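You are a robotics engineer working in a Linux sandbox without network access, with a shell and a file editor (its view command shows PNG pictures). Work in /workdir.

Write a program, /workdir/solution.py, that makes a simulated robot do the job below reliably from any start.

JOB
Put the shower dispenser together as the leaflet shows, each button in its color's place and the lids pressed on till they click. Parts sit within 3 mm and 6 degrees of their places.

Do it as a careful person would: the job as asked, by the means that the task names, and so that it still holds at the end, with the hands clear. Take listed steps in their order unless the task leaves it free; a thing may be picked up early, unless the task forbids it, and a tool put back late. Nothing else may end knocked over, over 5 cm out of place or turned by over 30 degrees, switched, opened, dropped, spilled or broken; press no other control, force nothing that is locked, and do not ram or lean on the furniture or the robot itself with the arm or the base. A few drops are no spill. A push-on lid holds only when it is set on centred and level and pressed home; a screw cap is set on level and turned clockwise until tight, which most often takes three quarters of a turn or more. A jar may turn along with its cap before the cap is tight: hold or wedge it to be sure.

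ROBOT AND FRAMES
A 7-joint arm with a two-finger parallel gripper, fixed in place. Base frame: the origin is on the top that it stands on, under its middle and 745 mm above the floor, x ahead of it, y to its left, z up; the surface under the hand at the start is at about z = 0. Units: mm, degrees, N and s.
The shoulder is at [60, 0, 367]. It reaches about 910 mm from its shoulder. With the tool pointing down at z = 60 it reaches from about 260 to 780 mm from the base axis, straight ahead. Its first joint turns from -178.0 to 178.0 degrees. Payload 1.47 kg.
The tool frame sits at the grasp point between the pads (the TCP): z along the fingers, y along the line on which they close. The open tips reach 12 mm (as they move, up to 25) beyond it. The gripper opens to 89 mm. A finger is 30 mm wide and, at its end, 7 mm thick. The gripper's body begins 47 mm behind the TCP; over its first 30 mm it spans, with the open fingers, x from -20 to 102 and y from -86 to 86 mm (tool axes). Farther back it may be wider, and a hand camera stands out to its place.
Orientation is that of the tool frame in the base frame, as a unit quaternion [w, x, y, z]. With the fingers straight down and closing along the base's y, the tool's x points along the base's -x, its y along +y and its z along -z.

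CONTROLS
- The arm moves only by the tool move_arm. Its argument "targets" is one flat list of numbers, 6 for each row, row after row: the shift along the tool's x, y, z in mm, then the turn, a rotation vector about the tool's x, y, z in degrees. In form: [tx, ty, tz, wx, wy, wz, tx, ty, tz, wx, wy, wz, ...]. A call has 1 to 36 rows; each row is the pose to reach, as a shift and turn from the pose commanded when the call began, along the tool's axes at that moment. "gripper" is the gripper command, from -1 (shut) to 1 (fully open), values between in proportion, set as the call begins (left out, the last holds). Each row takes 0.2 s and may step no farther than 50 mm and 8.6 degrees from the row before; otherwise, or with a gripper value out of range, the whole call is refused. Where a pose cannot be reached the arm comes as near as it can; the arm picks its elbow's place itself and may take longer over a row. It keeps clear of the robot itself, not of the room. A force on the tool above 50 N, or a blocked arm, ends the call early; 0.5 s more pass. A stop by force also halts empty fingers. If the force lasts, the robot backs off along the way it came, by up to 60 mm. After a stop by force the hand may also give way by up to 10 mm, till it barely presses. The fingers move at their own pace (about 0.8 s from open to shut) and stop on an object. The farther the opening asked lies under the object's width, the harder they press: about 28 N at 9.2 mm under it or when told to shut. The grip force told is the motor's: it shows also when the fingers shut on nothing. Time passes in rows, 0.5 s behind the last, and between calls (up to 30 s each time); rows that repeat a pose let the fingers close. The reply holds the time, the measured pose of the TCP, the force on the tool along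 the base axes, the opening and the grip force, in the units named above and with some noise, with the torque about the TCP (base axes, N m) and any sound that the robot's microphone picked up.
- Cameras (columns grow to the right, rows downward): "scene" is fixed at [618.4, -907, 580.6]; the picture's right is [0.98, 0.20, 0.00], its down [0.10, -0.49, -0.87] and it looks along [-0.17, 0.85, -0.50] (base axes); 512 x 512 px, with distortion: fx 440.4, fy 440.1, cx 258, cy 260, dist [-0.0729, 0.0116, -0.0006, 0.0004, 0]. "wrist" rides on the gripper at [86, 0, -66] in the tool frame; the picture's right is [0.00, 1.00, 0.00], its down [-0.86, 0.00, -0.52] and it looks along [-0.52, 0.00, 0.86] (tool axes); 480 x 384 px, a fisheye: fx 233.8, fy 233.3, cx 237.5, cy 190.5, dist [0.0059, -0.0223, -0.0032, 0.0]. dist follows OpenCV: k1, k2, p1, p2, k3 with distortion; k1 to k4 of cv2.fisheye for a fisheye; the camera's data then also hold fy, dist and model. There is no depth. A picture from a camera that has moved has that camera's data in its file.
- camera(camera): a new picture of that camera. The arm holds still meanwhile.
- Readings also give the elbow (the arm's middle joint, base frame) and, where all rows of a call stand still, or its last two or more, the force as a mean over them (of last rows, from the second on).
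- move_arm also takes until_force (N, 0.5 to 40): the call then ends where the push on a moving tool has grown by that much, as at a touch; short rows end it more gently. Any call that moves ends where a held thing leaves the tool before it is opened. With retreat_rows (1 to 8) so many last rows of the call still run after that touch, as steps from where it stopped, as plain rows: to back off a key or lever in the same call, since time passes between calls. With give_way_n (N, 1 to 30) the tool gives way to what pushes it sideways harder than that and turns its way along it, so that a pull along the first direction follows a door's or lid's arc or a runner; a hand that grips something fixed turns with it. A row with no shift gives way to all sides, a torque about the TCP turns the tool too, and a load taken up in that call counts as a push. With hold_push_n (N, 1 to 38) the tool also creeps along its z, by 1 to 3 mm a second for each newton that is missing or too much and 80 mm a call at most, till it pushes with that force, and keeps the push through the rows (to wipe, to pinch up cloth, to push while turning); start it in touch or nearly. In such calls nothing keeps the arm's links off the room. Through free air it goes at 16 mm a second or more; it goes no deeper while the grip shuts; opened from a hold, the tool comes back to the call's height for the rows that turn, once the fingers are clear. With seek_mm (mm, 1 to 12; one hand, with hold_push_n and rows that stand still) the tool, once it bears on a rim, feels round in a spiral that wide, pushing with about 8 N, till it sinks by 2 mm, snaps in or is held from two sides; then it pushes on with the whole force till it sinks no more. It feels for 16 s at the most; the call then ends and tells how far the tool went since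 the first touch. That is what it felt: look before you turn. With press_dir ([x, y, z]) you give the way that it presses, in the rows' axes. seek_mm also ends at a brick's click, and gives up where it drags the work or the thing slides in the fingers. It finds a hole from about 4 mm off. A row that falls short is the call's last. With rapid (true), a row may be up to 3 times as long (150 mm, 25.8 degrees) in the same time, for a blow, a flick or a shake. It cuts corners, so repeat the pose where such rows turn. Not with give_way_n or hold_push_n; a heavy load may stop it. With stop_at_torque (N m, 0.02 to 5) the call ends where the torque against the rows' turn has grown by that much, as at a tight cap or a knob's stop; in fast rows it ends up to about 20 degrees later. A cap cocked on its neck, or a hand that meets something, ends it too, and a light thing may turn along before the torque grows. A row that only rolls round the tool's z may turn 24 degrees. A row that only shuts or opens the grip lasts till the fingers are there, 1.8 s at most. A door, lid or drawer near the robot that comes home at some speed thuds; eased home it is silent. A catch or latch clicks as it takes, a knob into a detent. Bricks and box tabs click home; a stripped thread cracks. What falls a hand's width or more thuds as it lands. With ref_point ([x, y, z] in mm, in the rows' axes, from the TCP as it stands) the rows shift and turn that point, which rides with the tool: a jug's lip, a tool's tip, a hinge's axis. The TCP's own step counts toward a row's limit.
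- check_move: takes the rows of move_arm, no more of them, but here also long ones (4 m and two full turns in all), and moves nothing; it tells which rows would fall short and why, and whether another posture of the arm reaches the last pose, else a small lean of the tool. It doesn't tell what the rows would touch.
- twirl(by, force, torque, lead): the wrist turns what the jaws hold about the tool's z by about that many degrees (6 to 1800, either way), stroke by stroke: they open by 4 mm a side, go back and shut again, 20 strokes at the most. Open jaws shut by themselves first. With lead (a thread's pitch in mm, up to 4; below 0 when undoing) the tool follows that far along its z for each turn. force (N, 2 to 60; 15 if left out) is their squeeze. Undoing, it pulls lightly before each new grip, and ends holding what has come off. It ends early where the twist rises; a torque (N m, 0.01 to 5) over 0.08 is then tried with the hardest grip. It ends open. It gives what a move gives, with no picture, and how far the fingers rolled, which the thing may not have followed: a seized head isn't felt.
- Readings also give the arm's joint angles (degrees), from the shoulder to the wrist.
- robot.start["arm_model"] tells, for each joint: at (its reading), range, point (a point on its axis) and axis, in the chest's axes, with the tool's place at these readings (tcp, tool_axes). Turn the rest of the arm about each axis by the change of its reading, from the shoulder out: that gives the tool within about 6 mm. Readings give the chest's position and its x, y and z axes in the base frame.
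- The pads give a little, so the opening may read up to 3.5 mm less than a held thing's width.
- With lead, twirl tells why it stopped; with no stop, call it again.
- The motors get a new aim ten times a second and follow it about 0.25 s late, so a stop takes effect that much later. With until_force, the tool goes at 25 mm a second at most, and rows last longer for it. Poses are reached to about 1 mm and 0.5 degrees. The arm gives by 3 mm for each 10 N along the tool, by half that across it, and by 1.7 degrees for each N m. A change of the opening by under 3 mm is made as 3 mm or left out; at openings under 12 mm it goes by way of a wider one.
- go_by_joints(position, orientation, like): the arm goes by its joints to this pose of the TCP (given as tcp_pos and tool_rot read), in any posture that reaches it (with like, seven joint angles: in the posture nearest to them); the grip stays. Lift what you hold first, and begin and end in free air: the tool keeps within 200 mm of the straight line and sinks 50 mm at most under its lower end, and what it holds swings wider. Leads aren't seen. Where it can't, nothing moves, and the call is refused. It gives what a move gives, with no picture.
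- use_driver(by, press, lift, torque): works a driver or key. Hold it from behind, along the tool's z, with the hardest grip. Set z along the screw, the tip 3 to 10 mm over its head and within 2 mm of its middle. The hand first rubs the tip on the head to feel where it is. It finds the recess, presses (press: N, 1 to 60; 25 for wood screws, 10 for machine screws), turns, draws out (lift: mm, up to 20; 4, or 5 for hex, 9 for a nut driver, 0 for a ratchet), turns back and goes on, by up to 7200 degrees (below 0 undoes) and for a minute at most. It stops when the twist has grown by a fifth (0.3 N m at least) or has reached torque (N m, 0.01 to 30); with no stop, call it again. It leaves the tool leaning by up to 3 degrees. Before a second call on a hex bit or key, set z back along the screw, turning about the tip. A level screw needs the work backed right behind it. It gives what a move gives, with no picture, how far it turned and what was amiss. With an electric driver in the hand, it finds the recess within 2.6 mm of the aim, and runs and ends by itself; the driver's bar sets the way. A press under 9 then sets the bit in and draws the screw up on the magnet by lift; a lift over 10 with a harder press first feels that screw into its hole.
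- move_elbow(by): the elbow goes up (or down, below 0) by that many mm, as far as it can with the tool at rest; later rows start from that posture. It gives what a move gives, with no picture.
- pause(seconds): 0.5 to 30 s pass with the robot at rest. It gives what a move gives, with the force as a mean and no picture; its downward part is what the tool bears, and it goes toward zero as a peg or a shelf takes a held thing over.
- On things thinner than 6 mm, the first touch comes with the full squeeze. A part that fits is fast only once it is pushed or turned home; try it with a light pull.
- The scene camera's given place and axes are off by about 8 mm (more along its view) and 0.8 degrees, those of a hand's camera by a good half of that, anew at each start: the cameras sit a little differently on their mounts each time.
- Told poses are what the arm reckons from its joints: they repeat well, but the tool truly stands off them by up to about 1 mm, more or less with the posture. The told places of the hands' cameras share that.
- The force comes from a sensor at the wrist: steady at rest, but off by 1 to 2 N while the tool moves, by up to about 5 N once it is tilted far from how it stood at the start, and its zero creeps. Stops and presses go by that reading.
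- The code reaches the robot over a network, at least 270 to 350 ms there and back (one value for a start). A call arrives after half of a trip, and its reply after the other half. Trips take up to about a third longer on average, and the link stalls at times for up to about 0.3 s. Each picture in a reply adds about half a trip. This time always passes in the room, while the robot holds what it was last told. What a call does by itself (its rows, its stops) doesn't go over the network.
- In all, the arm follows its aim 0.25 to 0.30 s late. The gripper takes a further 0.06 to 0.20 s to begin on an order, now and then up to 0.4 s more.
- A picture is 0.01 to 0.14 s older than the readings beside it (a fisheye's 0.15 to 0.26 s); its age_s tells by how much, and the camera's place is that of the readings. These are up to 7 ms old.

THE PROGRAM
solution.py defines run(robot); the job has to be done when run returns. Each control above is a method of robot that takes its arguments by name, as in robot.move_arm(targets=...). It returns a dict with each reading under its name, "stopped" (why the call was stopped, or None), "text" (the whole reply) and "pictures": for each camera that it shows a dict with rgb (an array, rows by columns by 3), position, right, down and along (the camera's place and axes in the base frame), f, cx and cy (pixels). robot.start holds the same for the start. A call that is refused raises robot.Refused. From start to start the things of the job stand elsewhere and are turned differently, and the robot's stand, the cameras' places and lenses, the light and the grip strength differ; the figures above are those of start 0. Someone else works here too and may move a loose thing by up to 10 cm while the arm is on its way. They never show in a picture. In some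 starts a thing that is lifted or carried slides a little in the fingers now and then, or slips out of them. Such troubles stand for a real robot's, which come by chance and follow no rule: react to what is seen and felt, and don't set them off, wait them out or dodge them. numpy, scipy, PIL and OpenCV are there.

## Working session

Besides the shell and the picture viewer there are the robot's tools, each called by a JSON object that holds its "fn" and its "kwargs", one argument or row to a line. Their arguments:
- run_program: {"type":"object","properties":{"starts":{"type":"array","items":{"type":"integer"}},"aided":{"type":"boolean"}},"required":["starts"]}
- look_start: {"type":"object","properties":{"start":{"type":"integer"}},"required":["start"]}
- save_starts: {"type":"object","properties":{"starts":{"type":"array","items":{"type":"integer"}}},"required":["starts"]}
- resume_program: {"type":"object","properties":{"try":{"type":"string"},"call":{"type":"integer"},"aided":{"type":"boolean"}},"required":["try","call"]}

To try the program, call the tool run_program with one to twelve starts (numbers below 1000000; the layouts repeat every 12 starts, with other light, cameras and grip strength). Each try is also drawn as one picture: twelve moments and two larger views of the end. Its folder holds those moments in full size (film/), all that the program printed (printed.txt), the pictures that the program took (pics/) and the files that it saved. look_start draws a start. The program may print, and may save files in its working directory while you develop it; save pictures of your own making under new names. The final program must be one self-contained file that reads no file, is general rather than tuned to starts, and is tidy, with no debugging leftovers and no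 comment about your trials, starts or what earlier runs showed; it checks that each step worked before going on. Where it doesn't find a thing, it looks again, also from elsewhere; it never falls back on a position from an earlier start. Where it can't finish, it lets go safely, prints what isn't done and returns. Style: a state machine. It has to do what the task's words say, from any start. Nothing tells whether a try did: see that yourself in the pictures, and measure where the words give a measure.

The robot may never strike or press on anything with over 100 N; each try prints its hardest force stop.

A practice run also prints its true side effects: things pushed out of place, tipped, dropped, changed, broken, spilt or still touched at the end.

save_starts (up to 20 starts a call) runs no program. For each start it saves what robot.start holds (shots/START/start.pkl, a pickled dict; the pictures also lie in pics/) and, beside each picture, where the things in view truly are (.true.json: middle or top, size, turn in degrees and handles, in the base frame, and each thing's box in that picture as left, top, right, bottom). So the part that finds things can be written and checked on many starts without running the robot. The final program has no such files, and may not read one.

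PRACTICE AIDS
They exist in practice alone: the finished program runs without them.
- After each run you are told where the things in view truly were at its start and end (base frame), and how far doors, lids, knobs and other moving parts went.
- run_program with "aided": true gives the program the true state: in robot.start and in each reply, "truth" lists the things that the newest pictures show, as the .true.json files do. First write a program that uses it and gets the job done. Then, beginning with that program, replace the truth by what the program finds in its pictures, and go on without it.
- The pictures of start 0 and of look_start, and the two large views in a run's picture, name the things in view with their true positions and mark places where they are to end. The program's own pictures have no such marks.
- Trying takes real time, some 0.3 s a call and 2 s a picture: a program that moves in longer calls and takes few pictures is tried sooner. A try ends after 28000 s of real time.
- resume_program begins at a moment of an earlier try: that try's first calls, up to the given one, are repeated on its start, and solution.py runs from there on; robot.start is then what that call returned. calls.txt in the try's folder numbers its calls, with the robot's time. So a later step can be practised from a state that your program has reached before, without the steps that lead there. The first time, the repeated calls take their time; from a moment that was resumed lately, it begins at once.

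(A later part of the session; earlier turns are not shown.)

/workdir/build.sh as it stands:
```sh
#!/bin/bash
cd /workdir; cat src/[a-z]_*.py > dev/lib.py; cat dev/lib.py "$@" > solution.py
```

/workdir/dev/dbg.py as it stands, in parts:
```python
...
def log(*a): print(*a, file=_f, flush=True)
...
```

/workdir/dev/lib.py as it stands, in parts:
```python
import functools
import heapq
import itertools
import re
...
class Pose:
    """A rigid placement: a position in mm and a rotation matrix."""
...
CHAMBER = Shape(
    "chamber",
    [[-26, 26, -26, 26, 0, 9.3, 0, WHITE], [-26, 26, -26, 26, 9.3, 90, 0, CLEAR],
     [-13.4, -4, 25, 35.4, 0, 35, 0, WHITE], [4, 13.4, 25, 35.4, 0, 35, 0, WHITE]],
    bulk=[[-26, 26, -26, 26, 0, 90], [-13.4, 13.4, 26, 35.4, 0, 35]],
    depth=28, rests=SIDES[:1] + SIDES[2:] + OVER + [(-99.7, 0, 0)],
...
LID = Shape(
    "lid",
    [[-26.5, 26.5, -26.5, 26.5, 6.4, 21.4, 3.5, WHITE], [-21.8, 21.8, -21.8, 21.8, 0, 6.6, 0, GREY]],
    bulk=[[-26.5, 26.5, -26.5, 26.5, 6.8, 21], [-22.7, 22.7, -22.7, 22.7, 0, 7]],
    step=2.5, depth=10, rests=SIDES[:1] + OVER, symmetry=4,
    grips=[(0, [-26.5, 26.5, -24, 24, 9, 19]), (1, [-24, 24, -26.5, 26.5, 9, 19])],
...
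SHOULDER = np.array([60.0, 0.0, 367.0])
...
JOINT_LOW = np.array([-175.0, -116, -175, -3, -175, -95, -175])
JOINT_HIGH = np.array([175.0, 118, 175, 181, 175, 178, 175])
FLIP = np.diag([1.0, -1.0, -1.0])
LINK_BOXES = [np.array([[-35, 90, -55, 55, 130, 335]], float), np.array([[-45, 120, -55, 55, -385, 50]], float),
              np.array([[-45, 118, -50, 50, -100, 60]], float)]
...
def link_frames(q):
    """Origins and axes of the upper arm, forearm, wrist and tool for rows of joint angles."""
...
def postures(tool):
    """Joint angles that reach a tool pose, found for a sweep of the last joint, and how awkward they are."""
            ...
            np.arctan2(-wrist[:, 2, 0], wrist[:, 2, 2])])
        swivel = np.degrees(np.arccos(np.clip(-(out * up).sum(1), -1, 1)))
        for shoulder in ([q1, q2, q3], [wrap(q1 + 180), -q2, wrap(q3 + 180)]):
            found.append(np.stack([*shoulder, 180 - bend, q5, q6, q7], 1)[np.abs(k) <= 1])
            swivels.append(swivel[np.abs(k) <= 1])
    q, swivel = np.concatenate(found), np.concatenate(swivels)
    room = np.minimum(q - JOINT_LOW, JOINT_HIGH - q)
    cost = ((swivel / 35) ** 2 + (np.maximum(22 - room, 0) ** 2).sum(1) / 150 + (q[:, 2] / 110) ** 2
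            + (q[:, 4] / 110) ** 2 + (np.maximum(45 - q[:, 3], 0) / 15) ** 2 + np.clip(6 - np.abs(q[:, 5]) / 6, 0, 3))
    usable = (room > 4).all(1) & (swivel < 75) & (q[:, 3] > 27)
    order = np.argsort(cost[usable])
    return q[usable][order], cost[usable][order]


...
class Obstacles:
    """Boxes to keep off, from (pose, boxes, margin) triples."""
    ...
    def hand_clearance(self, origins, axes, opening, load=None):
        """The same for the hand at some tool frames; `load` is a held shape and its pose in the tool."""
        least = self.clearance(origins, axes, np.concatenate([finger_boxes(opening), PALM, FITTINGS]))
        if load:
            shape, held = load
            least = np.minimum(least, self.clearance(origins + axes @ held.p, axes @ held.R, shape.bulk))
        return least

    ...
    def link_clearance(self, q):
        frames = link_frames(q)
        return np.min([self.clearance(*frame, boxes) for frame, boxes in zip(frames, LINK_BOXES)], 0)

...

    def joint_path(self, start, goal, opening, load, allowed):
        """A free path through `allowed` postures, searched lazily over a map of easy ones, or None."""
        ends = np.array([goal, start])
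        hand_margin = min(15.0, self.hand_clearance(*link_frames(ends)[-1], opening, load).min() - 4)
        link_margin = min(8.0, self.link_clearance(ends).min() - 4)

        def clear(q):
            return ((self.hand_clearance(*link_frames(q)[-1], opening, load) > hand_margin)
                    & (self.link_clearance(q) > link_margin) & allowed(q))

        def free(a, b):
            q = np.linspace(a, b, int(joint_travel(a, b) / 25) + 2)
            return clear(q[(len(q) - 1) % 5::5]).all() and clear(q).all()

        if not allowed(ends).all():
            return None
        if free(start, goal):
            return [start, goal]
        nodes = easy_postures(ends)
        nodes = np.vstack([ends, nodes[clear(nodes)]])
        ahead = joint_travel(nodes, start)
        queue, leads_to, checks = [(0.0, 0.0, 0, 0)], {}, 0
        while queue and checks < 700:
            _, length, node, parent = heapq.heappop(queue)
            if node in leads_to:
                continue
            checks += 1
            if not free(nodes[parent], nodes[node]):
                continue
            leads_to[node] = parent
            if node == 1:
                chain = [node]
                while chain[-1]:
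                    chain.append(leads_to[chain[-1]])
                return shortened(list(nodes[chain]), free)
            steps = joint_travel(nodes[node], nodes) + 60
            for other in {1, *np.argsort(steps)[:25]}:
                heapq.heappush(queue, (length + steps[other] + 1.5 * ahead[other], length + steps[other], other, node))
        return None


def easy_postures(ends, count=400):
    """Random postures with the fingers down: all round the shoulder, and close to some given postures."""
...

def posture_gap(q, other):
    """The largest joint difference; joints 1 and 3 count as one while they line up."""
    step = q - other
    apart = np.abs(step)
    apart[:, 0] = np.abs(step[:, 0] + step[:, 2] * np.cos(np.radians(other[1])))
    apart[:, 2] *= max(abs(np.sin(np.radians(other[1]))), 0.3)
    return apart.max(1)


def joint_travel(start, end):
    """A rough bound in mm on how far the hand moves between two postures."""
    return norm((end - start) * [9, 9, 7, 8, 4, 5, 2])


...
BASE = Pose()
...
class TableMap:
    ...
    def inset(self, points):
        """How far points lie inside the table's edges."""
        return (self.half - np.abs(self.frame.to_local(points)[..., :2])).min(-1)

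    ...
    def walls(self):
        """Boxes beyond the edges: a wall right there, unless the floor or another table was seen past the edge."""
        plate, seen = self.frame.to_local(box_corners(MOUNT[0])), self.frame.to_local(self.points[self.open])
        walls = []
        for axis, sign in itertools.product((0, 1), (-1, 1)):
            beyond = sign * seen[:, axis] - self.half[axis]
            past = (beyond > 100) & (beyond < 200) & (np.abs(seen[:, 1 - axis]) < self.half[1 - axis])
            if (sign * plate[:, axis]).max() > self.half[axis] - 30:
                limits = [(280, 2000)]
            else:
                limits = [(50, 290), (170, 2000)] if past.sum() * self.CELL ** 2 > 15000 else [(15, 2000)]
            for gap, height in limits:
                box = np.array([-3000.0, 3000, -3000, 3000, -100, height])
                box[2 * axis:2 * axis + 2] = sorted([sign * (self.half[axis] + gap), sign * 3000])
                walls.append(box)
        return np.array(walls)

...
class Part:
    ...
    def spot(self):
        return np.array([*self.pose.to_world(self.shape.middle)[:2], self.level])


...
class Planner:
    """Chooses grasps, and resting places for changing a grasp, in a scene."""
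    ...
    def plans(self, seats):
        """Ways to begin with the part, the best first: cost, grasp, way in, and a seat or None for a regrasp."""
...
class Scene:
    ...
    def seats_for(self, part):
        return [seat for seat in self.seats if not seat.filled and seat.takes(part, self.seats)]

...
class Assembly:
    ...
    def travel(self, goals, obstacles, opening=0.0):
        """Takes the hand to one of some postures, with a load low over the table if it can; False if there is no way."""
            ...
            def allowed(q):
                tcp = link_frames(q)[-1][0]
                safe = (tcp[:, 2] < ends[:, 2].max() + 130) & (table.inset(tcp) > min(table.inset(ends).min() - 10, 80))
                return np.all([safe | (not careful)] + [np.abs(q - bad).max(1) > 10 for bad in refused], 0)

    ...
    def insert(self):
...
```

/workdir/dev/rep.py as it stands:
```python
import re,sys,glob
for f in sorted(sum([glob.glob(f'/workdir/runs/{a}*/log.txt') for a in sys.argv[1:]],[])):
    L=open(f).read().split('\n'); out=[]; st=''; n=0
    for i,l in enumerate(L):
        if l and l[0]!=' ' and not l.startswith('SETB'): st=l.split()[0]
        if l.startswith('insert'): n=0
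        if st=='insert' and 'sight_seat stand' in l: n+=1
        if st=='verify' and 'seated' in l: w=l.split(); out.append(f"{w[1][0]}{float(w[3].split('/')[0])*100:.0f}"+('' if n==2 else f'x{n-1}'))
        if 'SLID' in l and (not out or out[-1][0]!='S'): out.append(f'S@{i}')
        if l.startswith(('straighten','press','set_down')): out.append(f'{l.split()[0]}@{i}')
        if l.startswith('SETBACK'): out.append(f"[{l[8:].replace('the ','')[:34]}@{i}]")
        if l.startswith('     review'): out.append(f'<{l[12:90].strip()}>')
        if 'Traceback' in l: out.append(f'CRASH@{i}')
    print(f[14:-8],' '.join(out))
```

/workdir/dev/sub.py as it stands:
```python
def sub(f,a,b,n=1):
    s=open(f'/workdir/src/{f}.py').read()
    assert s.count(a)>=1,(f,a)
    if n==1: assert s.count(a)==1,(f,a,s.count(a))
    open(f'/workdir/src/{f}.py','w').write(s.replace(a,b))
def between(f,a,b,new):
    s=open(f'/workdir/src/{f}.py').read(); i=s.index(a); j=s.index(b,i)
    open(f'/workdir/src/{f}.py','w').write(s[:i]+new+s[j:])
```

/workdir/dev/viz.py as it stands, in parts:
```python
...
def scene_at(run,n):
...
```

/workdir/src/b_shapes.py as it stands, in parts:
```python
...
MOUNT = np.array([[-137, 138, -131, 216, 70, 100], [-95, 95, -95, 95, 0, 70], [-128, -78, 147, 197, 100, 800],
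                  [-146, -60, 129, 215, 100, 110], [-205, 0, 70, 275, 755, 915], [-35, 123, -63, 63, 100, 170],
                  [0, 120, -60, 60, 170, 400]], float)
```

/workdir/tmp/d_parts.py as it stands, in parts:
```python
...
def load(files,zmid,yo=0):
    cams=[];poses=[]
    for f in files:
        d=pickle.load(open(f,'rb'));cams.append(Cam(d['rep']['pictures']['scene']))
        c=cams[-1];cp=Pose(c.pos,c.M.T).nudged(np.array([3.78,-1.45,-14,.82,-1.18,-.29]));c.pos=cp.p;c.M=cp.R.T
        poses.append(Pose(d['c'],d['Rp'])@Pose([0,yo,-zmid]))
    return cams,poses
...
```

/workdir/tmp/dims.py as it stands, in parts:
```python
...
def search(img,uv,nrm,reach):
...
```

```bash
cd /workdir; export OMP_NUM_THREADS=1; python dev/rep.py 029_start2[567] 029_start46 | cut -c1-1000; grep -n "" runs/029_start35/log.txt | awk '/verify/{n++} n>=2' | cut -c1-175 | grep -v "move_arm  ->\|trial\|seated\|locate" | head -75
```

```text
029_start25 [pump is not where it was seen@56] <............ []> S@119 p80 p68 set_down@222 [pump slipped out of fingers@257] <.xx......... []> set_down@318 p64 <xxx......... []> S@432 b71 b93x6 b78 <xxxxxx...... []> c82 c82 S@824 c82x2 <xxxxxxxxx... []> l73 l90 S@1050 l87 <xxxxxxxxxxxx []>
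029_start26 p72 p83 p69 <xxx......... []> b82 [arm cannot get down to button this@327] [there is no way to put button anyw@345] set_down@355 [button slipped out of fingers@382] [button is not where it was seen@412] [button slipped out of fingers@451] <xxx.x....... []> set_down@506 set_down@535 set_down@566 set_down@595 set_down@624 set_down@653 set_down@682 set_down@713 set_down@744 set_down@773 set_down@804 set_down@835 set_down@864 set_down@895 set_down@926 set_down@957 set_down@988 set_down@1017 set_down@1046 set_down@1075 set_down@1104 set_down@1133 set_down@1162 set_down@1191 set_down@1220 set_down@1249 set_down@1278 [button slipped out of fingers@1280] set_down@1318 set_down@1347 set_down@1378 set_down@1409 set_down@1440 set_down@1471 set_down@1500 set_down@1531 set_down@1560 set_down@1591 set_down@1622 set_down@1651 set_down@1680 set_down@1711 set_down@1742 set_down@1771 [button slipped out of fingers@1773] set_down@1811 set_down@1840 set_down@1869
029_start27 [pump is not where it was seen@63] <............ []> p75 p80 set_down@258 p79 <xxx......... []> b92 b90 b74 <xxxxxx...... []> c75 c65 S@704 c76 <xxxxxxxxx... []> l86 l75 set_down@900 l87 <xxxxxxxxxxxx []>
029_start46 p79x3 p74 p76 <xxx......... []> b80 set_down@349 b80 [no button was found within reach@424] <xxxxx....... []> set_down@501 b78 <xxxxxx...... []> c74 c80 c84 <xxxxxxxxx... []> l78 l72 set_down@926 S@971 l60 <xxxxxxxxxxxx []> press@1014 l87 <xxxxxxxxxxxx []>
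114:   #83 look 21 ['verify', 'run']
116:   state 83
117:choose t=382 pump left pump
118:examine t=382 pump left pump
119:   #84 385s go_by_joints  -> [-38.3 564.  230.3] F[ 0.5  0.3 -0.3] w56.0  q [59, 19, 43, 126, 83, 8, -92]
120:   #85 388s go_by_joints  -> [-10.2 239.7 163.8] F[0.3 0.1 0.1] w56.0  q [25, 12, 84, 145, 164, -32, -46]
121:   #86 look 22 ['look_from', 'examine']
122:   #87 391s go_by_joints  -> [143.1 495.6 231.8] F[ 0.9 -0.1 -0.4] w56.0  q [38, 7, 49, 135, 108, 1, -22]
123:   #88 393s go_by_joints  -> [238.  528.4 329.4] F[ 0.6  0.2 -0.3] w56.0  q [47, 2, 18, 125, 54, 35, -1]
124:   #89 395s go_by_joints  -> [401.9 312.4 358.5] F[0.  0.2 0. ] w56.0  q [62, -3, -20, 114, -1, 68, 20]
125:   #90 398s go_by_joints  -> [-52.  305.9 164. ] F[0.3 0.1 0. ] w56.0  q [147, -8, -39, 154, -4, 37, 34]
126:   #91 look 23 ['look_from', 'examine']
127:   state 91
128:choose t=398 pump left pump
129:   #92 403s go_by_joints  -> [348.7 316.3 165.5] F[0.4 0.3 0.1] w56.0  q [55, 8, -7, 137, 2, 35, 47]
130:   #93 405s go_by_joints  -> [261.3 436.4 281.2] F[0.4 0.1 0. ] w56.0  q [1, 12, 67, 119, -13, 57, 39]
131:   #94 407s go_by_joints  -> [ 80.8 386.1 191.1] F[0.1 0.  0. ] w56.0  q [8, 18, 79, 135, -19, 53, 45]
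132:   #95 408s go_by_joints  -> [-59.6 273.1 154.9] F[ 0.1 -0.2 -0.3] w56.0  q [10, 28, 95, 151, -28, 49, 54]
133:pick t=408 pump middle pump
134:   #96 410s move_arm {'gripper': 0.25984251968503935} -> [-58.3 273.4 155.7] F[0.2 0.1 0.2] w56.0 
135:   #97 look 24 ['pick', 'run']
138:   #100 look 25 ['pick', 'run']
141:   #102 417s move_arm {'until_force': 7} -> [-65.6 241.9  34.9] F[0.  0.1 0.1] w56.0 
142:   #103 419s move_arm {'gripper': -1.0} -> [-65.5 241.9  35. ] F[0.1 0.  0.1] w40.0 
144:carry t=421 pump middle pump
145:   #105 look 26 ['carry', 'run']
147:     held  [ 5.7 -0.  35.1] [14.5  0.1 -0. ]
148:   #106 426s go_by_joints  -> [ 40.2 503.4 175.1] F[ 0.2  0.  -0.5] w40.0  q [36, 29, 60, 126, -57, 41, -96]
149:insert t=426 pump middle pump
150:   #107 look 27 ['sight_seat', 'insert']
152:     held  [ 5.7 -0.  35.1] [14.6  0.  -0. ]
153:     sight_seat stand agree 0.67/218 at [ 34.2 496.3  -0.1] rot [0. 0.] yaw -37.5
155:   #110 look 28 ['sight_seat', 'insert']
157:     held  [ 5.9  0.  34.9] [15.  0. -0.]
158:     sight_seat stand agree 0.50/164 at [ 34.2 495.9   0.1] rot [0. 0.] yaw -37.7
170:   #122 449s move_arm {'gripper': 0.25984251968503935} -> [ 39.3 503.4  84.4] F[0.3 0.2 0.1] w56.0 
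172:verify t=451 pump middle pump
173:   #124 look 29 ['verify', 'run']
175:   state 124
176:choose t=451 pump middle pump
177:SETBACK no pump was found within reach
178:recover t=451 pump middle pump
179:   #125 454s move_arm {'gripper': 1.0} -> [ 39.9 503.6 175. ] F[0.2 0.3 0.1] w88.8 
180:   #126 look 30 ['recover', 'run']
181:survey t=454 pump middle pump
182:   #127 458s go_by_joints  -> [217.6 407.7 346.7] F[ 0.5  0.3 -0.1] w88.8  q [106, -29, -35, 146, -34, 35, 25]
183:   #128 459s go_by_joints  -> [165.9 396.6 367.7] F[ 0.3 -0.1 -0.2] w88.8  q [106, -38, -30, 151, -34, 35, 25]
184:   #129 look 31 ['look_from', 'overview']
185:   #130 462s go_by_joints  -> [256.2 384.4 325.9] F[0.8 0.  0.7] w88.8  q [71, -20, -1, 146, -36, 37, 26]
186:   #131 464s go_by_joints  -> [311.6 356.6 233.3] F[0.  0.1 0.2] w88.8  q [41, -3, 22, 141, -42, 39, 29]
187:   #132 466s go_by_joints  -> [328.6 343.6 164.6] F[0.1 0.4 0.3] w88.8  q [8, 15, 49, 135, -44, 42, 30]
188:   #133 468s go_by_joints  -> [371.1 361.9 200.4] F[0.  0.1 0.5] w88.8  q [-25, 30, 76, 130, -47, 43, 32]
189:   #134 469s go_by_joints  -> [204.  541.9 369. ] F[0.6 0.2 0. ] w88.8  q [-16, 26, 98, 122, -46, 37, 32]
190:   #135 look 32 ['look_from', 'overview']
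191:   #136 475s go_by_joints  -> [265.9 443.  246.3] F[-0.1  0.4  0.3] w88.8  q [3, 11, 67, 127, -29, 43, 28]
192:   #137 476s go_by_joints  -> [317.4 340.6 249. ] F[0.1 0.2 0.5] w88.8  q [12, -2, 46, 133, -13, 50, 24]
193:   #138 478s go_by_joints  -> [322.8 276.1 298.3] F[0.6 0.1 0.1] w88.8  q [38, -15, 8, 138, 3, 57, 22]
194:   #139 480s go_by_joints  -> [ 59.3 268.4 380.1] F[0.3 0.2 0.4] w88.8  q [88, -61, 2, 158, 1, 65, -1]
195:   #140 look 33 ['look_from', 'overview']
196:   #141 496s go_by_joints  -> [111.6 191.8 380.6] F[0.4 0.6 0.2] w88.8  q [73, -80, 1, 162, 1, 80, -2]
197:   #142 look 34 ['look_from', 'overview']
198:     unmoved stand agree 0.80/985 at [ 34.6 496.3   0. ] rot [0.1 0.1] yaw -37.4
199:inspect t=496 pump middle pump
200:   #143 516s go_by_joints  -> [369.4 358.5 275.8] F[0.3 0.1 0.1] w88.8  q [42, 4, 8, 121, 0, 55, -77]
201:   #144 518s go_by_joints  -> [ -5.5 486.4 230.5] F[-0.2  0.1  0. ] w88.8  q [66, 13, 33, 120, -9, 49, -78]
202:   #145 look 35 ['look_from', 'inspect']
203:   #146 520s go_by_joints  -> [  8.7 462.1 230.1] F[0.3 0.2 0.3] w88.8  q [50, 9, 47, 126, -9, 48, -130]
204:   #147 look 36 ['look_from', 'inspect']
205:   #148 523s go_by_joints  -> [ 35.7 456.4 230.5] F[0.2 0.3 0.1] w88.8  q [15, 31, 83, 126, -38, 57, -162]
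206:   #149 look 37 ['look_from', 'inspect']
207:     refit_stand stand agree 0.73/824 at [ 34.5 496.2   0. ] rot [0. 0.] yaw -37.5
211:     review xx.......... []
212:find_parts t=523 pump middle pump
213:     parts [('button', -262, 166, 30), ('chamber', 427, 604, -101), ('chamber', 39, 702, -120), ('chamber', 449, 493, -79), ('lid', 154, 642, 6), ('lid', 243, 724, 65), ('
214:   #150 555s go_by_joints  -> [232.1 357.  195.5] F[0.2 0.2 0.3] w88.8  q [23, 12, 50, 130, -27, 60, -115]
```

```bash
cd /workdir && cat > dev/t36.py <<'E'
import sys; sys.path.insert(0,'/workdir/dev')
from viz import *
np.set_printoptions(precision=0)
sc=scene_at('029_start35',124); print(sc.table.frame.p,sc.table.frame.yaw,sc.table.half,sc.table.inset(SHOULDER)); print(sc.table.walls())
q0=np.array([36,29,60,126,-57,41,-96.])
for p in sc.loose:
    if p.spot[0]>-150: continue
    pl=Planner(sc,p,1.5); print(p.shape.name,p.spot)
    for c,g,w,s in pl.plans(sc.seats_for(p))[:6]:
        print(' plan %.1f'%c,s,(w.tool.R[:,2]*100).round())
        for q,cq in w.goals[:4]:
            t=time.time(); path=pl.travel.joint_path(q0,q,w.opening,None,lambda q:np.ones(len(q),bool)); print('    ',q,'%.1f'%cq,path and len(path),'%.1fs'%(time.time()-t))
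q=easy_postures(np.array([q0,q0]))
for n in (1,5,20,100,400):
    t=time.time(); [pl.travel.hand_clearance(*link_frames(q[:n])[-1],50) for _ in range(10)]; a=time.time()-t; t=time.time(); [pl.travel.link_clearance(q[:n]) for _ in range(10)]; print(n,'%.1f %.1f ms'%(a*100,(time.time()-t)*100))
E
export OMP_NUM_THREADS=1; python dev/t36.py; grep -n "go_by_joints" runs/029_start35/log.txt | tail -9 | cut -c1-150
```

```text
[ 45. 418.   0.] 45.0 [642. 398.] 91.92388155425118
[[-3000.  -692. -3000.  3000.  -100.   290.]
 [-3000.  -812. -3000.  3000.  -100.  2000.]
 [  692.  3000. -3000.  3000.  -100.   290.]
 [  812.  3000. -3000.  3000.  -100.  2000.]
 [-3000.  3000. -3000.  -678.  -100.  2000.]
 [-3000.  3000.   413.  3000.  -100.  2000.]]
button [-262.  166.    0.]
 plan 5.8 right button [ 13. -23. -97.]
     [-140.   52.  -81.  127.   58.   76.  165.] 4.3 None 0.4s
     [   3.  -55.  121.  100. -129.  -73.  -15.] 4.5 None 0.2s
     [ 41. -60.  96. 127.  63.  83. 162.] 4.7 None 0.2s
     [-170.   68.  -73.  103. -116.  -84.  -24.] 7.1 None 0.3s
 plan 7.9 right button [ 25. -44. -87.]
     [-149.   54.  -76.  120.   54.   91.  165.] 3.9 None 0.2s
     [ 31. -54. 104. 120.  54.  91. 165.] 4.5 None 0.2s
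 plan 8.9 right button [-13.  23. -97.]
     [-102.   50.  -88.  155.   76.   39.  168.] 5.4 None 0.2s
     [ 78. -50.  92. 155.  76.  39. 168.] 5.9 None 0.4s
     [  85.  -14.   79.  161.   19.   11. -153.] 6.9 None 0.2s
     [  83.  -17.   82.  161.   27.   12. -159.] 7.0 None 0.1s
 plan 10.0 right button [-13.  23. -97.]
     [-92.  47. -91. 160.  73.  36.  -6.] 4.6 None 0.2s
     [ 88. -47.  89. 160.  73.  36.  -6.] 5.1 None 0.2s
     [ 99. -19.  72. 165.  29.  13.  24.] 6.7 None 0.2s
     [ 94. -25.  80. 163.  46.  17.  12.] 8.0 None 0.2s
1 0.3 0.3 ms
5 0.5 0.4 ms
20 1.7 0.7 ms
100 7.8 2.3 ms
400 34.2 7.9 ms
235:   #165 650s go_by_joints  -> [-345.8 -183.6  438. ] F[-0.2 -0.1  0.2] w88.8  q [-145, -36, -11, 152, 77, 15, -63]
236:   #166 653s go_by_joints  -> [-228.7  -31.5  221.4] F[0.2 0.1 0.1] w88.8  q [-145, -11, -17, 146, 159, -31, -128]
237:   #167 654s go_by_joints  -> [-211.3   28.6  183.2] F[0.1 0.2 0.2] w88.8  q [-148, -5, -28, 148, 161, -28, -131]
239:   #169 658s go_by_joints  -> [-393.8  197.5  338.2] F[ 0.3  0.  -0.2] w88.8  q [-151, 0, -28, 140, 83, -34, -74]
240:   #170 661s go_by_joints  -> [-550.6   45.1  512.9] F[ 0.2 -0.3  0.1] w88.8  q [-137, 5, -47, 134, 4, -41, -17]
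241:   #171 664s go_by_joints  -> [-471.4 -162.9  421.7] F[-0.2 -0.3  0.3] w88.8  q [-131, 9, -58, 127, -76, -48, 41]
242:   #172 666s go_by_joints  -> [-291.    -7.9  269.4] F[ 0.  -0.2  0.4] w88.8  q [-123, 15, -71, 120, -153, -55, 97]
243:   #173 668s go_by_joints  -> [-224.5  -27.7  163.9] F[0.1 0.  0.1] w88.8  q [-115, 25, -67, 134, -152, -42, 96]
247:   #175 675s go_by_joints  -> [-205.8    5.6  155.7] F[ 0.4 -0.1  0.3] w88.8  q [-107, 44, -80, 136, -140, -49, -98]
```

```bash
cd /workdir && cat > dev/t37.py <<'E'
import sys,re; sys.path.insert(0,'/workdir/dev')
from viz import *
np.set_printoptions(precision=0)
ob=Obstacles([(BASE,MOUNT,0.0)]); pole=Obstacles([(BASE,MOUNT[[2,4]],0.0)])
def feats(q):
    q=np.atleast_2d(q); fr=link_frames(q); up=[Obstacles([(Pose(o,a),LINK_BOXES[0],0.0)]).hand_clearance(fr[3][0][i:i+1],fr[3][1][i:i+1],88)[0] for i,(o,a) in enumerate(zip(*fr[0]))]
    fo=[Obstacles([(Pose(o,a),np.array([[-45,120,-55,55,-280,50.]]),0.0)]).hand_clearance(fr[3][0][i:i+1],fr[3][1][i:i+1],88)[0] for i,(o,a) in enumerate(zip(*fr[1]))]
    return np.array([ob.hand_clearance(*fr[-1],88).min(),ob.link_clearance(q).min(),min(up),min(fo)])
ok=[]; seen=set()
for f in sorted(glob.glob('/workdir/runs/029*/log.txt')):
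    last=None; L=open(f).read().split('\n')
    for i,l in enumerate(L):
        m=re.search(r'REFUSED (.*)\[(.*)\]',l)
        if m:
            q=np.array(m[2].split(),float); nxt=L[i+1][:60].strip()
            print(f[18:-8],q,'end',feats(q),'from',last,None if last is None else feats(np.linspace(last,q,10)),'|',nxt[5:40] if 'check' in nxt else '')
        m=re.search(r' q \[(.*)\]',l)
        if m: last=np.array(m[1].split(','),float); ok.append(last)
        elif 'move_arm' in l and 'REF' not in l: pass
F=np.array([feats(q) for q in ok]); print(len(F),np.percentile(F,[0,1,5,20],axis=0))
E
export OMP_NUM_THREADS=1; python dev/t37.py | cut -c1-190 | tail -50
```

```text
start23 [  62.    6.   20.  129.  -56.   17. -142.] end [60. 35. 60. 60.] from [  84.   15.   10.  125. -114.  -16. -149.] [60. 11. 60. 60.] | 
start25 [ 47.  12. -13. 128.  67.  16.  37.] end [60. 60. 60. 60.] from [  5.  19.  25. 128. 100. -16. -23.] [60. 60. 60. 60.] | 
start25 [ -4.  12.  48. 137.  59. -12.  64.] end [60. 60. 60. 60.] from [-40.  30.  65. 138. 124. -52. -22.] [60. 59. 60. 53.] | 
start25 [-43.  26.  91. 135. 124. -50.  57.] end [60. 60. 60. 60.] from [ -9.  38.  45. 106.  63.   2. 105.] [60. 59. 60. 60.] | 
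start25 [  56.   15.  -85.  142. -122.  -56.  -66.] end [60. 60. 60. 52.] from [ 108.   23. -105.  151.  -43.  -12.   43.] [60. 58. 60. 52.] | 
start25 [ 48.   1. -48. 147. -78.  -5.  24.] end [60. 60. 60. 60.] from [  21.   32.  -59.  132. -129.  -54.   15.] [60. 60. 60. 40.] | 
start25 [ 46.   4. -20. 142. -61.  17. 106.] end [60. 55. 60. 60.] from [  21.   32.  -59.  132. -129.  -54.   15.] [60. 55. 60. 40.] | 
start25 [ 105.   12.  -81.  147. -111.  -44. -132.] end [60. 60. 60. 60.] from [106.   4. -46. 149. -53.   0. -48.] [60. 52. 60. 60.] | 
start26 [-33.  32. -39. 113. -60.   9.  14.] end [60. 58. 60. 60.] from [   9.   35.  -73.  128. -124.  -38.   34.] [60. 58. 60. 60.] | 
start26 [-28.  -7. -43. 145. 102. -14. -96.] end [60. 60. 60. 60.] from [  9. -20. -78. 154. 144. -36. -76.] [46. 53. 60. 60.] | 
start26 [ -64.    3.   -6.  137.   55.    5. -110.] end [60. 60. 60. 60.] from [  9. -20. -78. 154. 144. -36. -76.] [46. 53. 60. 60.] | 
start26 [ 22.  -6. -84. 126.  71.   4.  -6.] end [60. 60. 60. 60.] from [  9. -20. -78. 154. 144. -36. -76.] [46. 53. 60. 60.] | 
start26 [ 40. -36. -94. 122.  30.   6. -98.] end [60. 54. 60. 60.] from [  9. -20. -78. 154. 144. -36. -76.] [46. 53. 60. 60.] | 
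start26 [-107.   -3.   73.  150.   82.    4. -129.] end [60. 60. 60. 60.] from [ -86.   20.   89.  152.  136.  -43. -134.] [60. 60. 60. 60.] | 
start27 [-88. -52.   8. 154.  -4.  64.  -3.] end [60. 32. 60. 60.] from [-77. -14.  25. 125. -15.  49.   7.] [60. 17. 60. 60.] | 
start27 [-79. -61.   3. 158.   3.  65.  -3.] end [60. 41. 60. 60.] from [-77. -14.  25. 125. -15.  49.   7.] [60. -2. 60. 60.] | 
start27 [-57.  -4.  85. 145.  78.   4.  54.] end [60. 58. 60. 60.] from [ -5.  14.  71. 151. 142. -42. -15.] [37. 52. 60. 54.] | 
start27 [-77.   4.  84. 136.  75.  16.  58.] end [60. 60. 60. 60.] from [ -5.  14.  71. 151. 142. -42. -15.] [37. 54. 60. 54.] | 
start27 [ 42.   7. -38. 147. -63.   5.  78.] end [60. 60. 60. 60.] from [  99.   19.  -88.  146. -116.  -39.    4.] [60. 57. 60. 60.] | 
start27 [ 18.  26. -47. 127. -50.   9. 136.] end [60. 60. 60. 60.] from [  99.   19.  -88.  146. -116.  -39.    4.] [60. 54. 60. 60.] | 
start27 [ 20.  18. -40. 130. -49.  14. 157.] end [60. 60. 60. 60.] from [  99.   19.  -88.  146. -116.  -39.    4.] [60. 55. 60. 60.] | 
start27 [  56.   36.  -87.  142. -129.  -49.   78.] end [60. 54. 60. 45.] from [ 71.  34. -81. 141. -37.  -4.  23.] [60. 54. 60. 45.] | 
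start27 [-30.  -1.  19. 146.  90. -10. 102.] end [60. 54. 60. 60.] from [  6. -17. -22. 155.  22.  16.  44.] [60. 46. 60. 60.] | 
start27 [-66.  15.  60. 137. 158. -38. 159.] end [60. 60. 60. 60.] from [  6. -17. -22. 155.  22.  16.  44.] [60. 46. 60. 60.] | 
start27 [  77.    8.  -47.  155.  -62.  -11. -114.] end [60. 38. 60. 60.] from [  78.   -3.   -2.  154.    0.   29. -129.] [60. 29. 60. 60.] | 
start46 [  73.   29.  -55.  125. -125.  -47. -111.] end [60. 60. 60. 55.] from [ 81.  23. -37. 125. -58.   3. -55.] [60. 60. 60. 55.] | 
start46 [-68.  -4.  87. 145. -70.   2. -57.] end [60. 58. 60. 60.] from [-56.  22.  78. 142. -28.  53.  17.] [60. 52. 60. 60.] | 
start46 [ -81.  -28.   96.  148. -114.  -48. -129.] end [60. 60. 60. 60.] from [-56.  22.  78. 142. -28.  53.  17.] [60. 53. 60. 60.] | 
start46 [-42.  46.  96. 146. 120. -42.   6.] end [60. 46. 60. 60.] from [-59.  28.  94. 148.   8. -19. -44.] [60. 46. 60. 60.] | 
start46 [ 46.   3. -33. 144. -67.  -5.  86.] end [60. 56. 60. 60.] from [  31.   28.  -64.  139. -128.  -50.   16.] [60. 56. 60. 49.] | 
start46 [ 67.   1. -31. 146. -58.  15. 144.] end [60. 54. 60. 60.] from [  31.   28.  -64.  139. -128.  -50.   16.] [60. 54. 60. 49.] | 
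1119 [[  4.   1.  60. -27.]
 [ 43.   8.  60.   8.]
 [ 60.  17.  60.  56.]
 [ 60.  37.  60.  60.]]
```

```bash
cd /workdir && cp dev/lib.py dev/lib_old.py && python - <<'E'
import sys; sys.path.insert(0,'dev')
from sub import *
between('d_plan','    def joint_path','def posture_gap','''    def joint_path(self, start, goal, opening, load, allowed):
        """A free path through `allowed` postures, from two trees grown towards each other, or None."""
        ends = np.array([start, goal])
        hand_margin = min(15.0, self.hand_clearance(*link_frames(ends)[-1], opening, load).min() - 4)
        link_margin = min(8.0, self.link_clearance(ends).min() - 4)

        def advance(a, b):
            """The postures on the line from a to b as far as it is free, and whether that is all the way."""
            q = np.linspace(a, b, int(joint_travel(a, b) / 25) + 2)[1:]
            for first in range(0, len(q), 12):
                some = q[first:first + 12]
                clear = ((self.hand_clearance(*link_frames(some)[-1], opening, load) > hand_margin)
                         & (self.link_clearance(some) > link_margin) & allowed(some))
                if not clear.all():
                    return q[:first + clear.argmin()], False
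            return q, True

        if not allowed(ends).all():
            return None
        if advance(start, goal)[1]:
            return [start, goal]
        trees = Tree(start, advance), Tree(goal, advance)
        for aim in easy_postures(ends):
            small, large = sorted(trees, key=lambda tree: len(tree.nodes))
            count = len(small.nodes)
            small.grow(aim)
            if len(small.nodes) > count and large.grow(small.nodes[-1]):
                return shortened(trees[0].branch()[::-1] + trees[1].branch()[1:], lambda a, b: advance(a, b)[1])
        return None


class Tree:
    """Postures that are joined to a root by free lines."""

    def __init__(self, root, advance):
        self.nodes, self.parents, self.advance = root[None], [None], advance

    def grow(self, aim):
        """Grows from the nearest node towards a posture; returns whether it got there."""
        parent = joint_travel(self.nodes, aim).argmin()
        line, arrived = self.advance(self.nodes[parent], aim)
        for node in line[::-8][::-1] if arrived else line[-2::-8][::-1]:
            self.nodes = np.vstack([self.nodes, node])
            self.parents.append(parent)
            parent = len(self.nodes) - 1
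        return arrived

    def branch(self):
        """The postures from the newest node to the root."""
        chain = [len(self.nodes) - 1]
        while chain[-1]:
            chain.append(self.parents[chain[-1]])
        return list(self.nodes[chain])


def easy_postures(ends, count=900):
    """Random postures: all round the shoulder with the fingers down, and about the line between two postures."""
    q = CHANCE.uniform([-172, -45, 0, 70, 0, 0, ends[:, 6].min()], [172, 40, 0, 172, 0, 0, ends[:, 6].max()], (count, 7))
    q[:, 2] = CHANCE.normal(0, 35, count)
    down = link_frames(q)[1][1][:, 2]
    q[:, 4], q[:, 5] = np.degrees([np.arctan2(-down[:, 1], down[:, 0]), np.arccos(down[:, 2])])
    between = ends[0] + np.clip(CHANCE.uniform(-0.3, 1.3, (count, 1)), 0, 1) * (ends[1] - ends[0])
    between += CHANCE.normal(0, [1, 1, 1, 1, 0.7, 1, 0.7], (count, 7)) * np.linspace(10, 35, count)[:, None]
    q = np.stack([between, q], 1).reshape(-1, 7)
    return q[((q > JOINT_LOW) & (q < JOINT_HIGH)).all(1)]


def shortened(path, free):
    """A path pulled tighter: its corners are drawn towards the line between their neighbours, or left out."""
    for _ in range(4):
        for k in range(len(path) - 2, 0, -1):
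            before, corner, after = path[k - 1:k + 2]
            if free(before, after):
                del path[k]
                continue
            share = joint_travel(before, corner) / (joint_travel(before, corner) + joint_travel(corner, after))
            pull = before + share * (after - before) - corner
            for mask in (0.5, np.arange(7) >= 4, np.arange(7) == 6, 0.6 * (np.arange(7) % 2), 0.6 * (np.arange(7) % 2 == 0)):
                if free(before, path[k] + mask * pull) and free(path[k] + mask * pull, after):
                    path[k], pull = path[k] + mask * pull, (1 - mask) * pull
    return path


''')
sub('d_plan','FLIP = np.diag','CHANCE = np.random.default_rng()\nFLIP = np.diag')
sub('d_plan','np.clip(6 - np.abs(q[:, 5]) / 6, 0, 3))','np.clip(6 - np.abs(q[:, 5]) / 6, 0, 3)\n            + (q[:, 5] < 0))')
sub('a_geom','import heapq\n','')
between('f_table','            if (sign * plate','            for gap, height','''            clear = past.sum() * self.CELL ** 2 > 15000
            if (sign * plate[:, axis]).max() > self.half[axis] - 30:
                limits = [(450 if clear else 280, 2000)]
            else:
                limits = [(50, 290), (170, 2000)] if clear else [(15, 2000)]
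''')
E
./build.sh dev/dbg.py; cat > dev/t38.py <<'E'
import sys,re; sys.path.insert(0,'/workdir/dev')
from viz import *
import lib_old
np.set_printoptions(precision=0)
for run,n in [('029_start35',0),('029_start46',0),('027_start29',0),('029_start26',0)][int(sys.argv[1])::2]:
    St=pickle.load(open(f'/workdir/runs/{run}/states.pkl','rb')); n=max(St,key=lambda k:len(St[k]['loose'])); sc=scene_at(run,n); print(run,[int(min(abs(w[:4]))) for w in sc.table.walls()],sc.table.half)
    q0=np.array(re.findall(r' q \[(.*)\]',open(f'/workdir/runs/{run}/log.txt').read())[14].split(','),float); res=[]
    for p in sc.loose:
        if p.shape in (LID,CHAMBER): continue
        pl=Planner(sc,p,1.5); old=lib_old.Obstacles(pl.travel.solids)
        for c,g,w,s in pl.plans(sc.seats_for(p))[:2]:
            for q,cq in w.goals[:3]:
                r=[]
                for ob in (old,pl.travel):
                    t=time.time(); path=ob.joint_path(q0,q,w.opening,g.load,lambda q:np.ones(len(q),bool))
                    r+=[np.nan,np.nan] if not path else [sum(joint_travel(a,b) for a,b in zip(path,path[1:])),len(path)]; r.append(time.time()-t)
                res.append(r)
                if np.isnan(r[3]): print('  fail',p.shape.name,p.spot,q,'%.1f'%r[5])
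    res=np.array(res); both=~np.isnan(res).any(1)&(res[:,1]>2); print(len(res),'fails',np.isnan(res).sum(0)[[0,3]],'mean',res[both].mean(0).round(1).tolist(),'max t',res[:,5].max().round(1))
E
export OMP_NUM_THREADS=1; python dev/t38.py 0 > tmp/o1.txt & python dev/t38.py 1 > tmp/o2.txt; wait; cat tmp/o1.txt tmp/o2.txt
```

```text
029_start35 [691, 811, 691, 811, 847, 412] [642. 398.]
  fail pump [-64. 252.   0.] [-169.  -33.  -86.  151.  -33.   51.   57.] 3.5
  fail pump [-64. 252.   0.] [-169.  -33.  -86.  151.  -33.   51.   57.] 3.4
  fail pump [-27. 363.   0.] [-170.  -40.  -91.  146.  -57.   50.   -6.] 3.5
  fail pump [-27. 363.   0.] [-170.  -40.  -91.  146.  -57.   50.   -6.] 3.4
  fail button [-138.  309.    0.] [-140.  -43. -104.  132.  -39.   56. -111.] 3.6
  fail button [-138.  309.    0.] [-107.  -31. -143.  114.   -1.   66. -144.] 3.6
  fail button [-96. 420.   0.] [-118.  -36. -137.  111.   -3.   63. -132.] 3.7
  fail button [-96. 420.   0.] [-142.  -46. -100.  135.  -78.   59.  -69.] 3.7
28 fails [14  8] mean [1395.8, 3.1, 0.1, 1342.8, 3.4, 0.3] max t 3.7
027_start29 [854, 419, 678, 713, 833] [404. 663.]
029_start46 [852, 417, 682, 717, 837] [403. 667.]
  fail pump [ 31. 295.   0.] [-129.  -22. -123.  133.  150.  -39.  -15.] 3.9
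  fail pump [ 31. 295.   0.] [-129.  -22. -123.  133.  150.  -39.  -15.] 3.9
  fail pump [171. 373.   0.] [-149.  -21. -138.  126.  -14.   54.   18.] 3.8
  fail pump [-113.  392.    0.] [-144.  -35. -104.  136.  -50.   47.   -3.] 3.8
  fail pump [-113.  392.    0.] [-144.  -35. -104.  136.  -50.   47.   -3.] 3.7
  fail button [-99. 265.   0.] [-114.  -41. -120.  115.  -29.   78.   27.] 3.6
  fail button [-99. 265.   0.] [-114.  -41. -120.  115.  -29.   78. -153.] 3.6
  fail button [-162.  180.    0.] [  -2.  -61.  128.   90. -147.  -80.  141.] 3.7
33 fails [10  8] mean [1311.8, 3.1, 0.1, 1213.2, 3.2, 0.3] max t 3.9
029_start26 [660, 695, 815, 410, 445, 565] [645. 395.]
  fail button [ 112. -366.    0.] [ 165.   -5.  108.  149.   38.   34. -117.] 3.9
34 fails [10  1] mean [1268.6, 3.0, 0.1, 1287.0, 3.3, 0.3] max t 3.9Traceback (most recent call last):
  File "/workdir/dev/t38.py", line 7, in <module>
    q0=np.array(re.findall(r' q \[(.*)\]',open(f'/workdir/runs/{run}/log.txt').read())[14].split(','),float); res=[]
                ~~~~~~~~~~~~~~~~~~~~~~~~~~~~~~~~~~~~~~~~~~~~~~~~~~~~~~~~~~~~~~~~~~~~~~^^^^
IndexError: list index out of range
```

```bash
cd /workdir && ls && wc -l src/*.py && cat build.sh && cat dev/dbg.py
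```

```text
build.sh
dev
pics
runs
shots
solution.py
src
start0
tmp
  113 src/a_geom.py
  122 src/b_shapes.py
  141 src/c_view.py
  239 src/d_plan.py
  129 src/e_arm.py
  115 src/f_table.py
  117 src/g_fit.py
  113 src/h_find.py
  177 src/i_grasp.py
  243 src/j_scene.py
  456 src/k_job.py
 1965 total
#!/bin/bash
cd /workdir; cat src/[a-z]_*.py > dev/lib.py; cat dev/lib.py "$@" > solution.py


# ======== development only
import pickle as _pk, time as _time, traceback as _tb
np.set_printoptions(precision=1, suppress=True, linewidth=170)
LOG = []; _f = open('log.txt', 'w')
def log(*a): print(*a, file=_f, flush=True)
CAP = [2400]; STATES = {}
class Capped(Exception): pass
class Spy:
    def __init__(self, robot): self.r = robot; self.start = robot.start; self.Refused = robot.Refused; self.t = 0; self.n = 0; self.truth = robot.start.get('truth')
    def __getattr__(self, name):
        fn = getattr(self.r, name)
        def call(**kw):
            self.n += 1
            if self.t > CAP[0]: raise Capped()
            try: r = fn(**kw)
            except self.Refused as e:
                self.n -= 1; log(f'   #{self.n} {name} REFUSED {e}', np.array(kw.get('like', []))); raise
            self.t = r.get('time_s', self.t); self.last = r
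            if name == 'camera': self.truth = r.get('truth'); self.pic = r['pictures'][kw['camera']]
            elif name == 'check_move': log(f'   #{self.n} check', r['text'][:150]) if 'short' in r['text'] else None
            else:
                extra = {k: v for k, v in kw.items() if k not in ('targets', 'position', 'orientation', 'like')}
                snd = [l for l in r.get('text', '').split('\n') if any(w in l for w in ('heard',))]
                log(f"   #{self.n} {self.t:.0f}s {name} {extra or ''} -> {np.array(r['tcp_pos'])} F{np.array(r['ft_force'])} w{r['width']}", (r['stopped'] or '')[:40], *snd, *(['q', np.round(r['joint angles']).astype(int).tolist()] if name == 'go_by_joints' else []))
            return r
        return call
def _wrap(cls, name, after=None):
    fn = getattr(cls, name)
    def w(self, *a, **k):
        if after is None: log(f'{name} t={self.robot.t:.0f}', self.part.shape.name if self.part else '', self.seat or '')
        r = fn(self, *a, **k)
        if after: after(self, a, r)
        return r
    setattr(cls, name, w)
for _n in 'survey calibrate find_parts choose pick carry set_down insert verify recover put_aside press inspect withdraw examine straighten'.split():
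    if hasattr(Assembly, _n): _wrap(Assembly, _n)
def _P(p): return None if p is None else (p.p, p.R)
JOB = None
def _look(self, a, view):
    import sys
    f = sys._getframe(2); chain = []
    while f and len(chain) < 12: chain.append(f.f_code.co_name); f = f.f_back
    j = JOB; sc = j.scene
    LOG.append(dict(n=self.robot.n, pic=self.robot.pic, truth=self.robot.truth, opening=self.opening, mount=self.mount, where=[c for c in chain if c != 'w'][:2],
        load=self.load and (self.load[0].name, _P(self.load[1])), part=j.part and (j.part.shape.name, _P(j.part.pose)), stand=_P(sc.stand), leaflet=_P(sc.leaflet),
        loose=[(p.shape.name, _P(p.pose)) for p in sc.loose], filled=[s.filled for s in sc.seats], seat=j.seat and sc.seats.index(j.seat)))
    log(f'   #{self.robot.n} look {len(LOG) - 1}', LOG[-1]['where'])
_wrap(Arm, 'look', _look)
_agreement = agreement
def agreement(shape, pose, views, solids=()):
    import sys
    r = _agreement(shape, pose, views, solids); who = sys._getframe(1).f_code.co_name
    if who not in ('recognise', 'find_stray') and not (who == 'trial' and sys._getframe(1).f_locals['slide'].any()): log(f'     {who} {shape.name} agree {r[0]:.2f}/{r[1]} at {pose.p} rot {turn_vector(rot(2, -pose.yaw) @ pose.R)[:2]} yaw {pose.yaw:.1f}')
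    return r
_wrap(Assembly, 'check_load', lambda s, a, r: log('     held', 'SLID' * (r is s.grasp), s.arm.load[1].p, turn_vector(s.arm.load[1].R.T @ tool_axes(90).T)))
_wrap(Scene, 'find_parts', lambda s, a, r: log('     parts', [(p.shape.name, *p.spot[:2].round().astype(int).tolist(), round(p.pose.yaw), *([p.pose.R[2].round().tolist()] if p.pose.R[2, 2] < .9 else [])) for p in s.loose], 'missing', len(s.missing())))
_wrap(Scene, 'review', lambda s, a, r: log('     review', ''.join('x' if t.filled else '.' for t in s.seats), [(str(p.seat), *(s.stand @ p.seat.local).twist_to(p.pose).round(1).tolist()) for p in s.loose if p.seat]))
_choose = Assembly.choose
def _ch(self):
    sc = self.scene; t = sc.table
    STATES[self.robot.n] = dict(mount=self.arm.mount, stand=_P(sc.stand), leaflet=_P(sc.leaflet), frame=_P(t.frame), half=t.half, wood=np.packbits(t.wood), open=np.packbits(t.open),
        seats=[(s.filled, s.clicked, s.hue) for s in sc.seats], loose=[(p.shape.name, _P(p.pose), p.hue, p.examined, p.seat and sc.seats.index(p.seat)) for p in sc.loose])
    log(f'   state {self.robot.n}')
    return _choose(self)
Assembly.choose = _ch
def restore(job, run, n):
    d = _pk.load(open(f'/workdir/runs/{run}/states.pkl', 'rb'))[n]; sc = job.scene; t = sc.table; job.robot.n = n
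    job.arm.mount, sc.stand, sc.leaflet, t.frame, t.half = d['mount'], Pose(*d['stand']), Pose(*d['leaflet']), Pose(*d['frame']), d['half']
    t.wood, t.open = (np.unpackbits(d[k])[:len(t.points)].astype(bool) for k in ('wood', 'open'))
    for s, v in zip(sc.seats, d['seats']): s.filled, s.clicked, s.hue = v
    for name, p, h, e, k in d['loose']:
        part = Part({s.name: s for s in KIT}[name], Pose(*p), 0.0 if k is None else SEAT_Z, None if k is None else sc.seats[k]); part.hue, part.examined = h, e; sc.loose.append(part)
    job.focus = None; job.begin = job.choose
_init = Setback.__init__
def _si(self, reason, *a, **k): log('SETBACK', reason); _init(self, reason, *a, **k)
Setback.__init__ = _si
def run(robot):
    global JOB
    JOB = Assembly(Spy(robot))
    if 'tweak' in globals(): tweak(JOB)
    try: JOB.run()
    except Capped: print('CAPPED')
    except Exception: log(_tb.format_exc()); print(_tb.format_exc()[-900:])
    finally:
        _pk.dump(STATES, open('states.pkl', 'wb')); _pk.dump(LOG, open('log.pkl', 'wb')); log('mount', np.round(JOB.arm.mount, 2).tolist())
```

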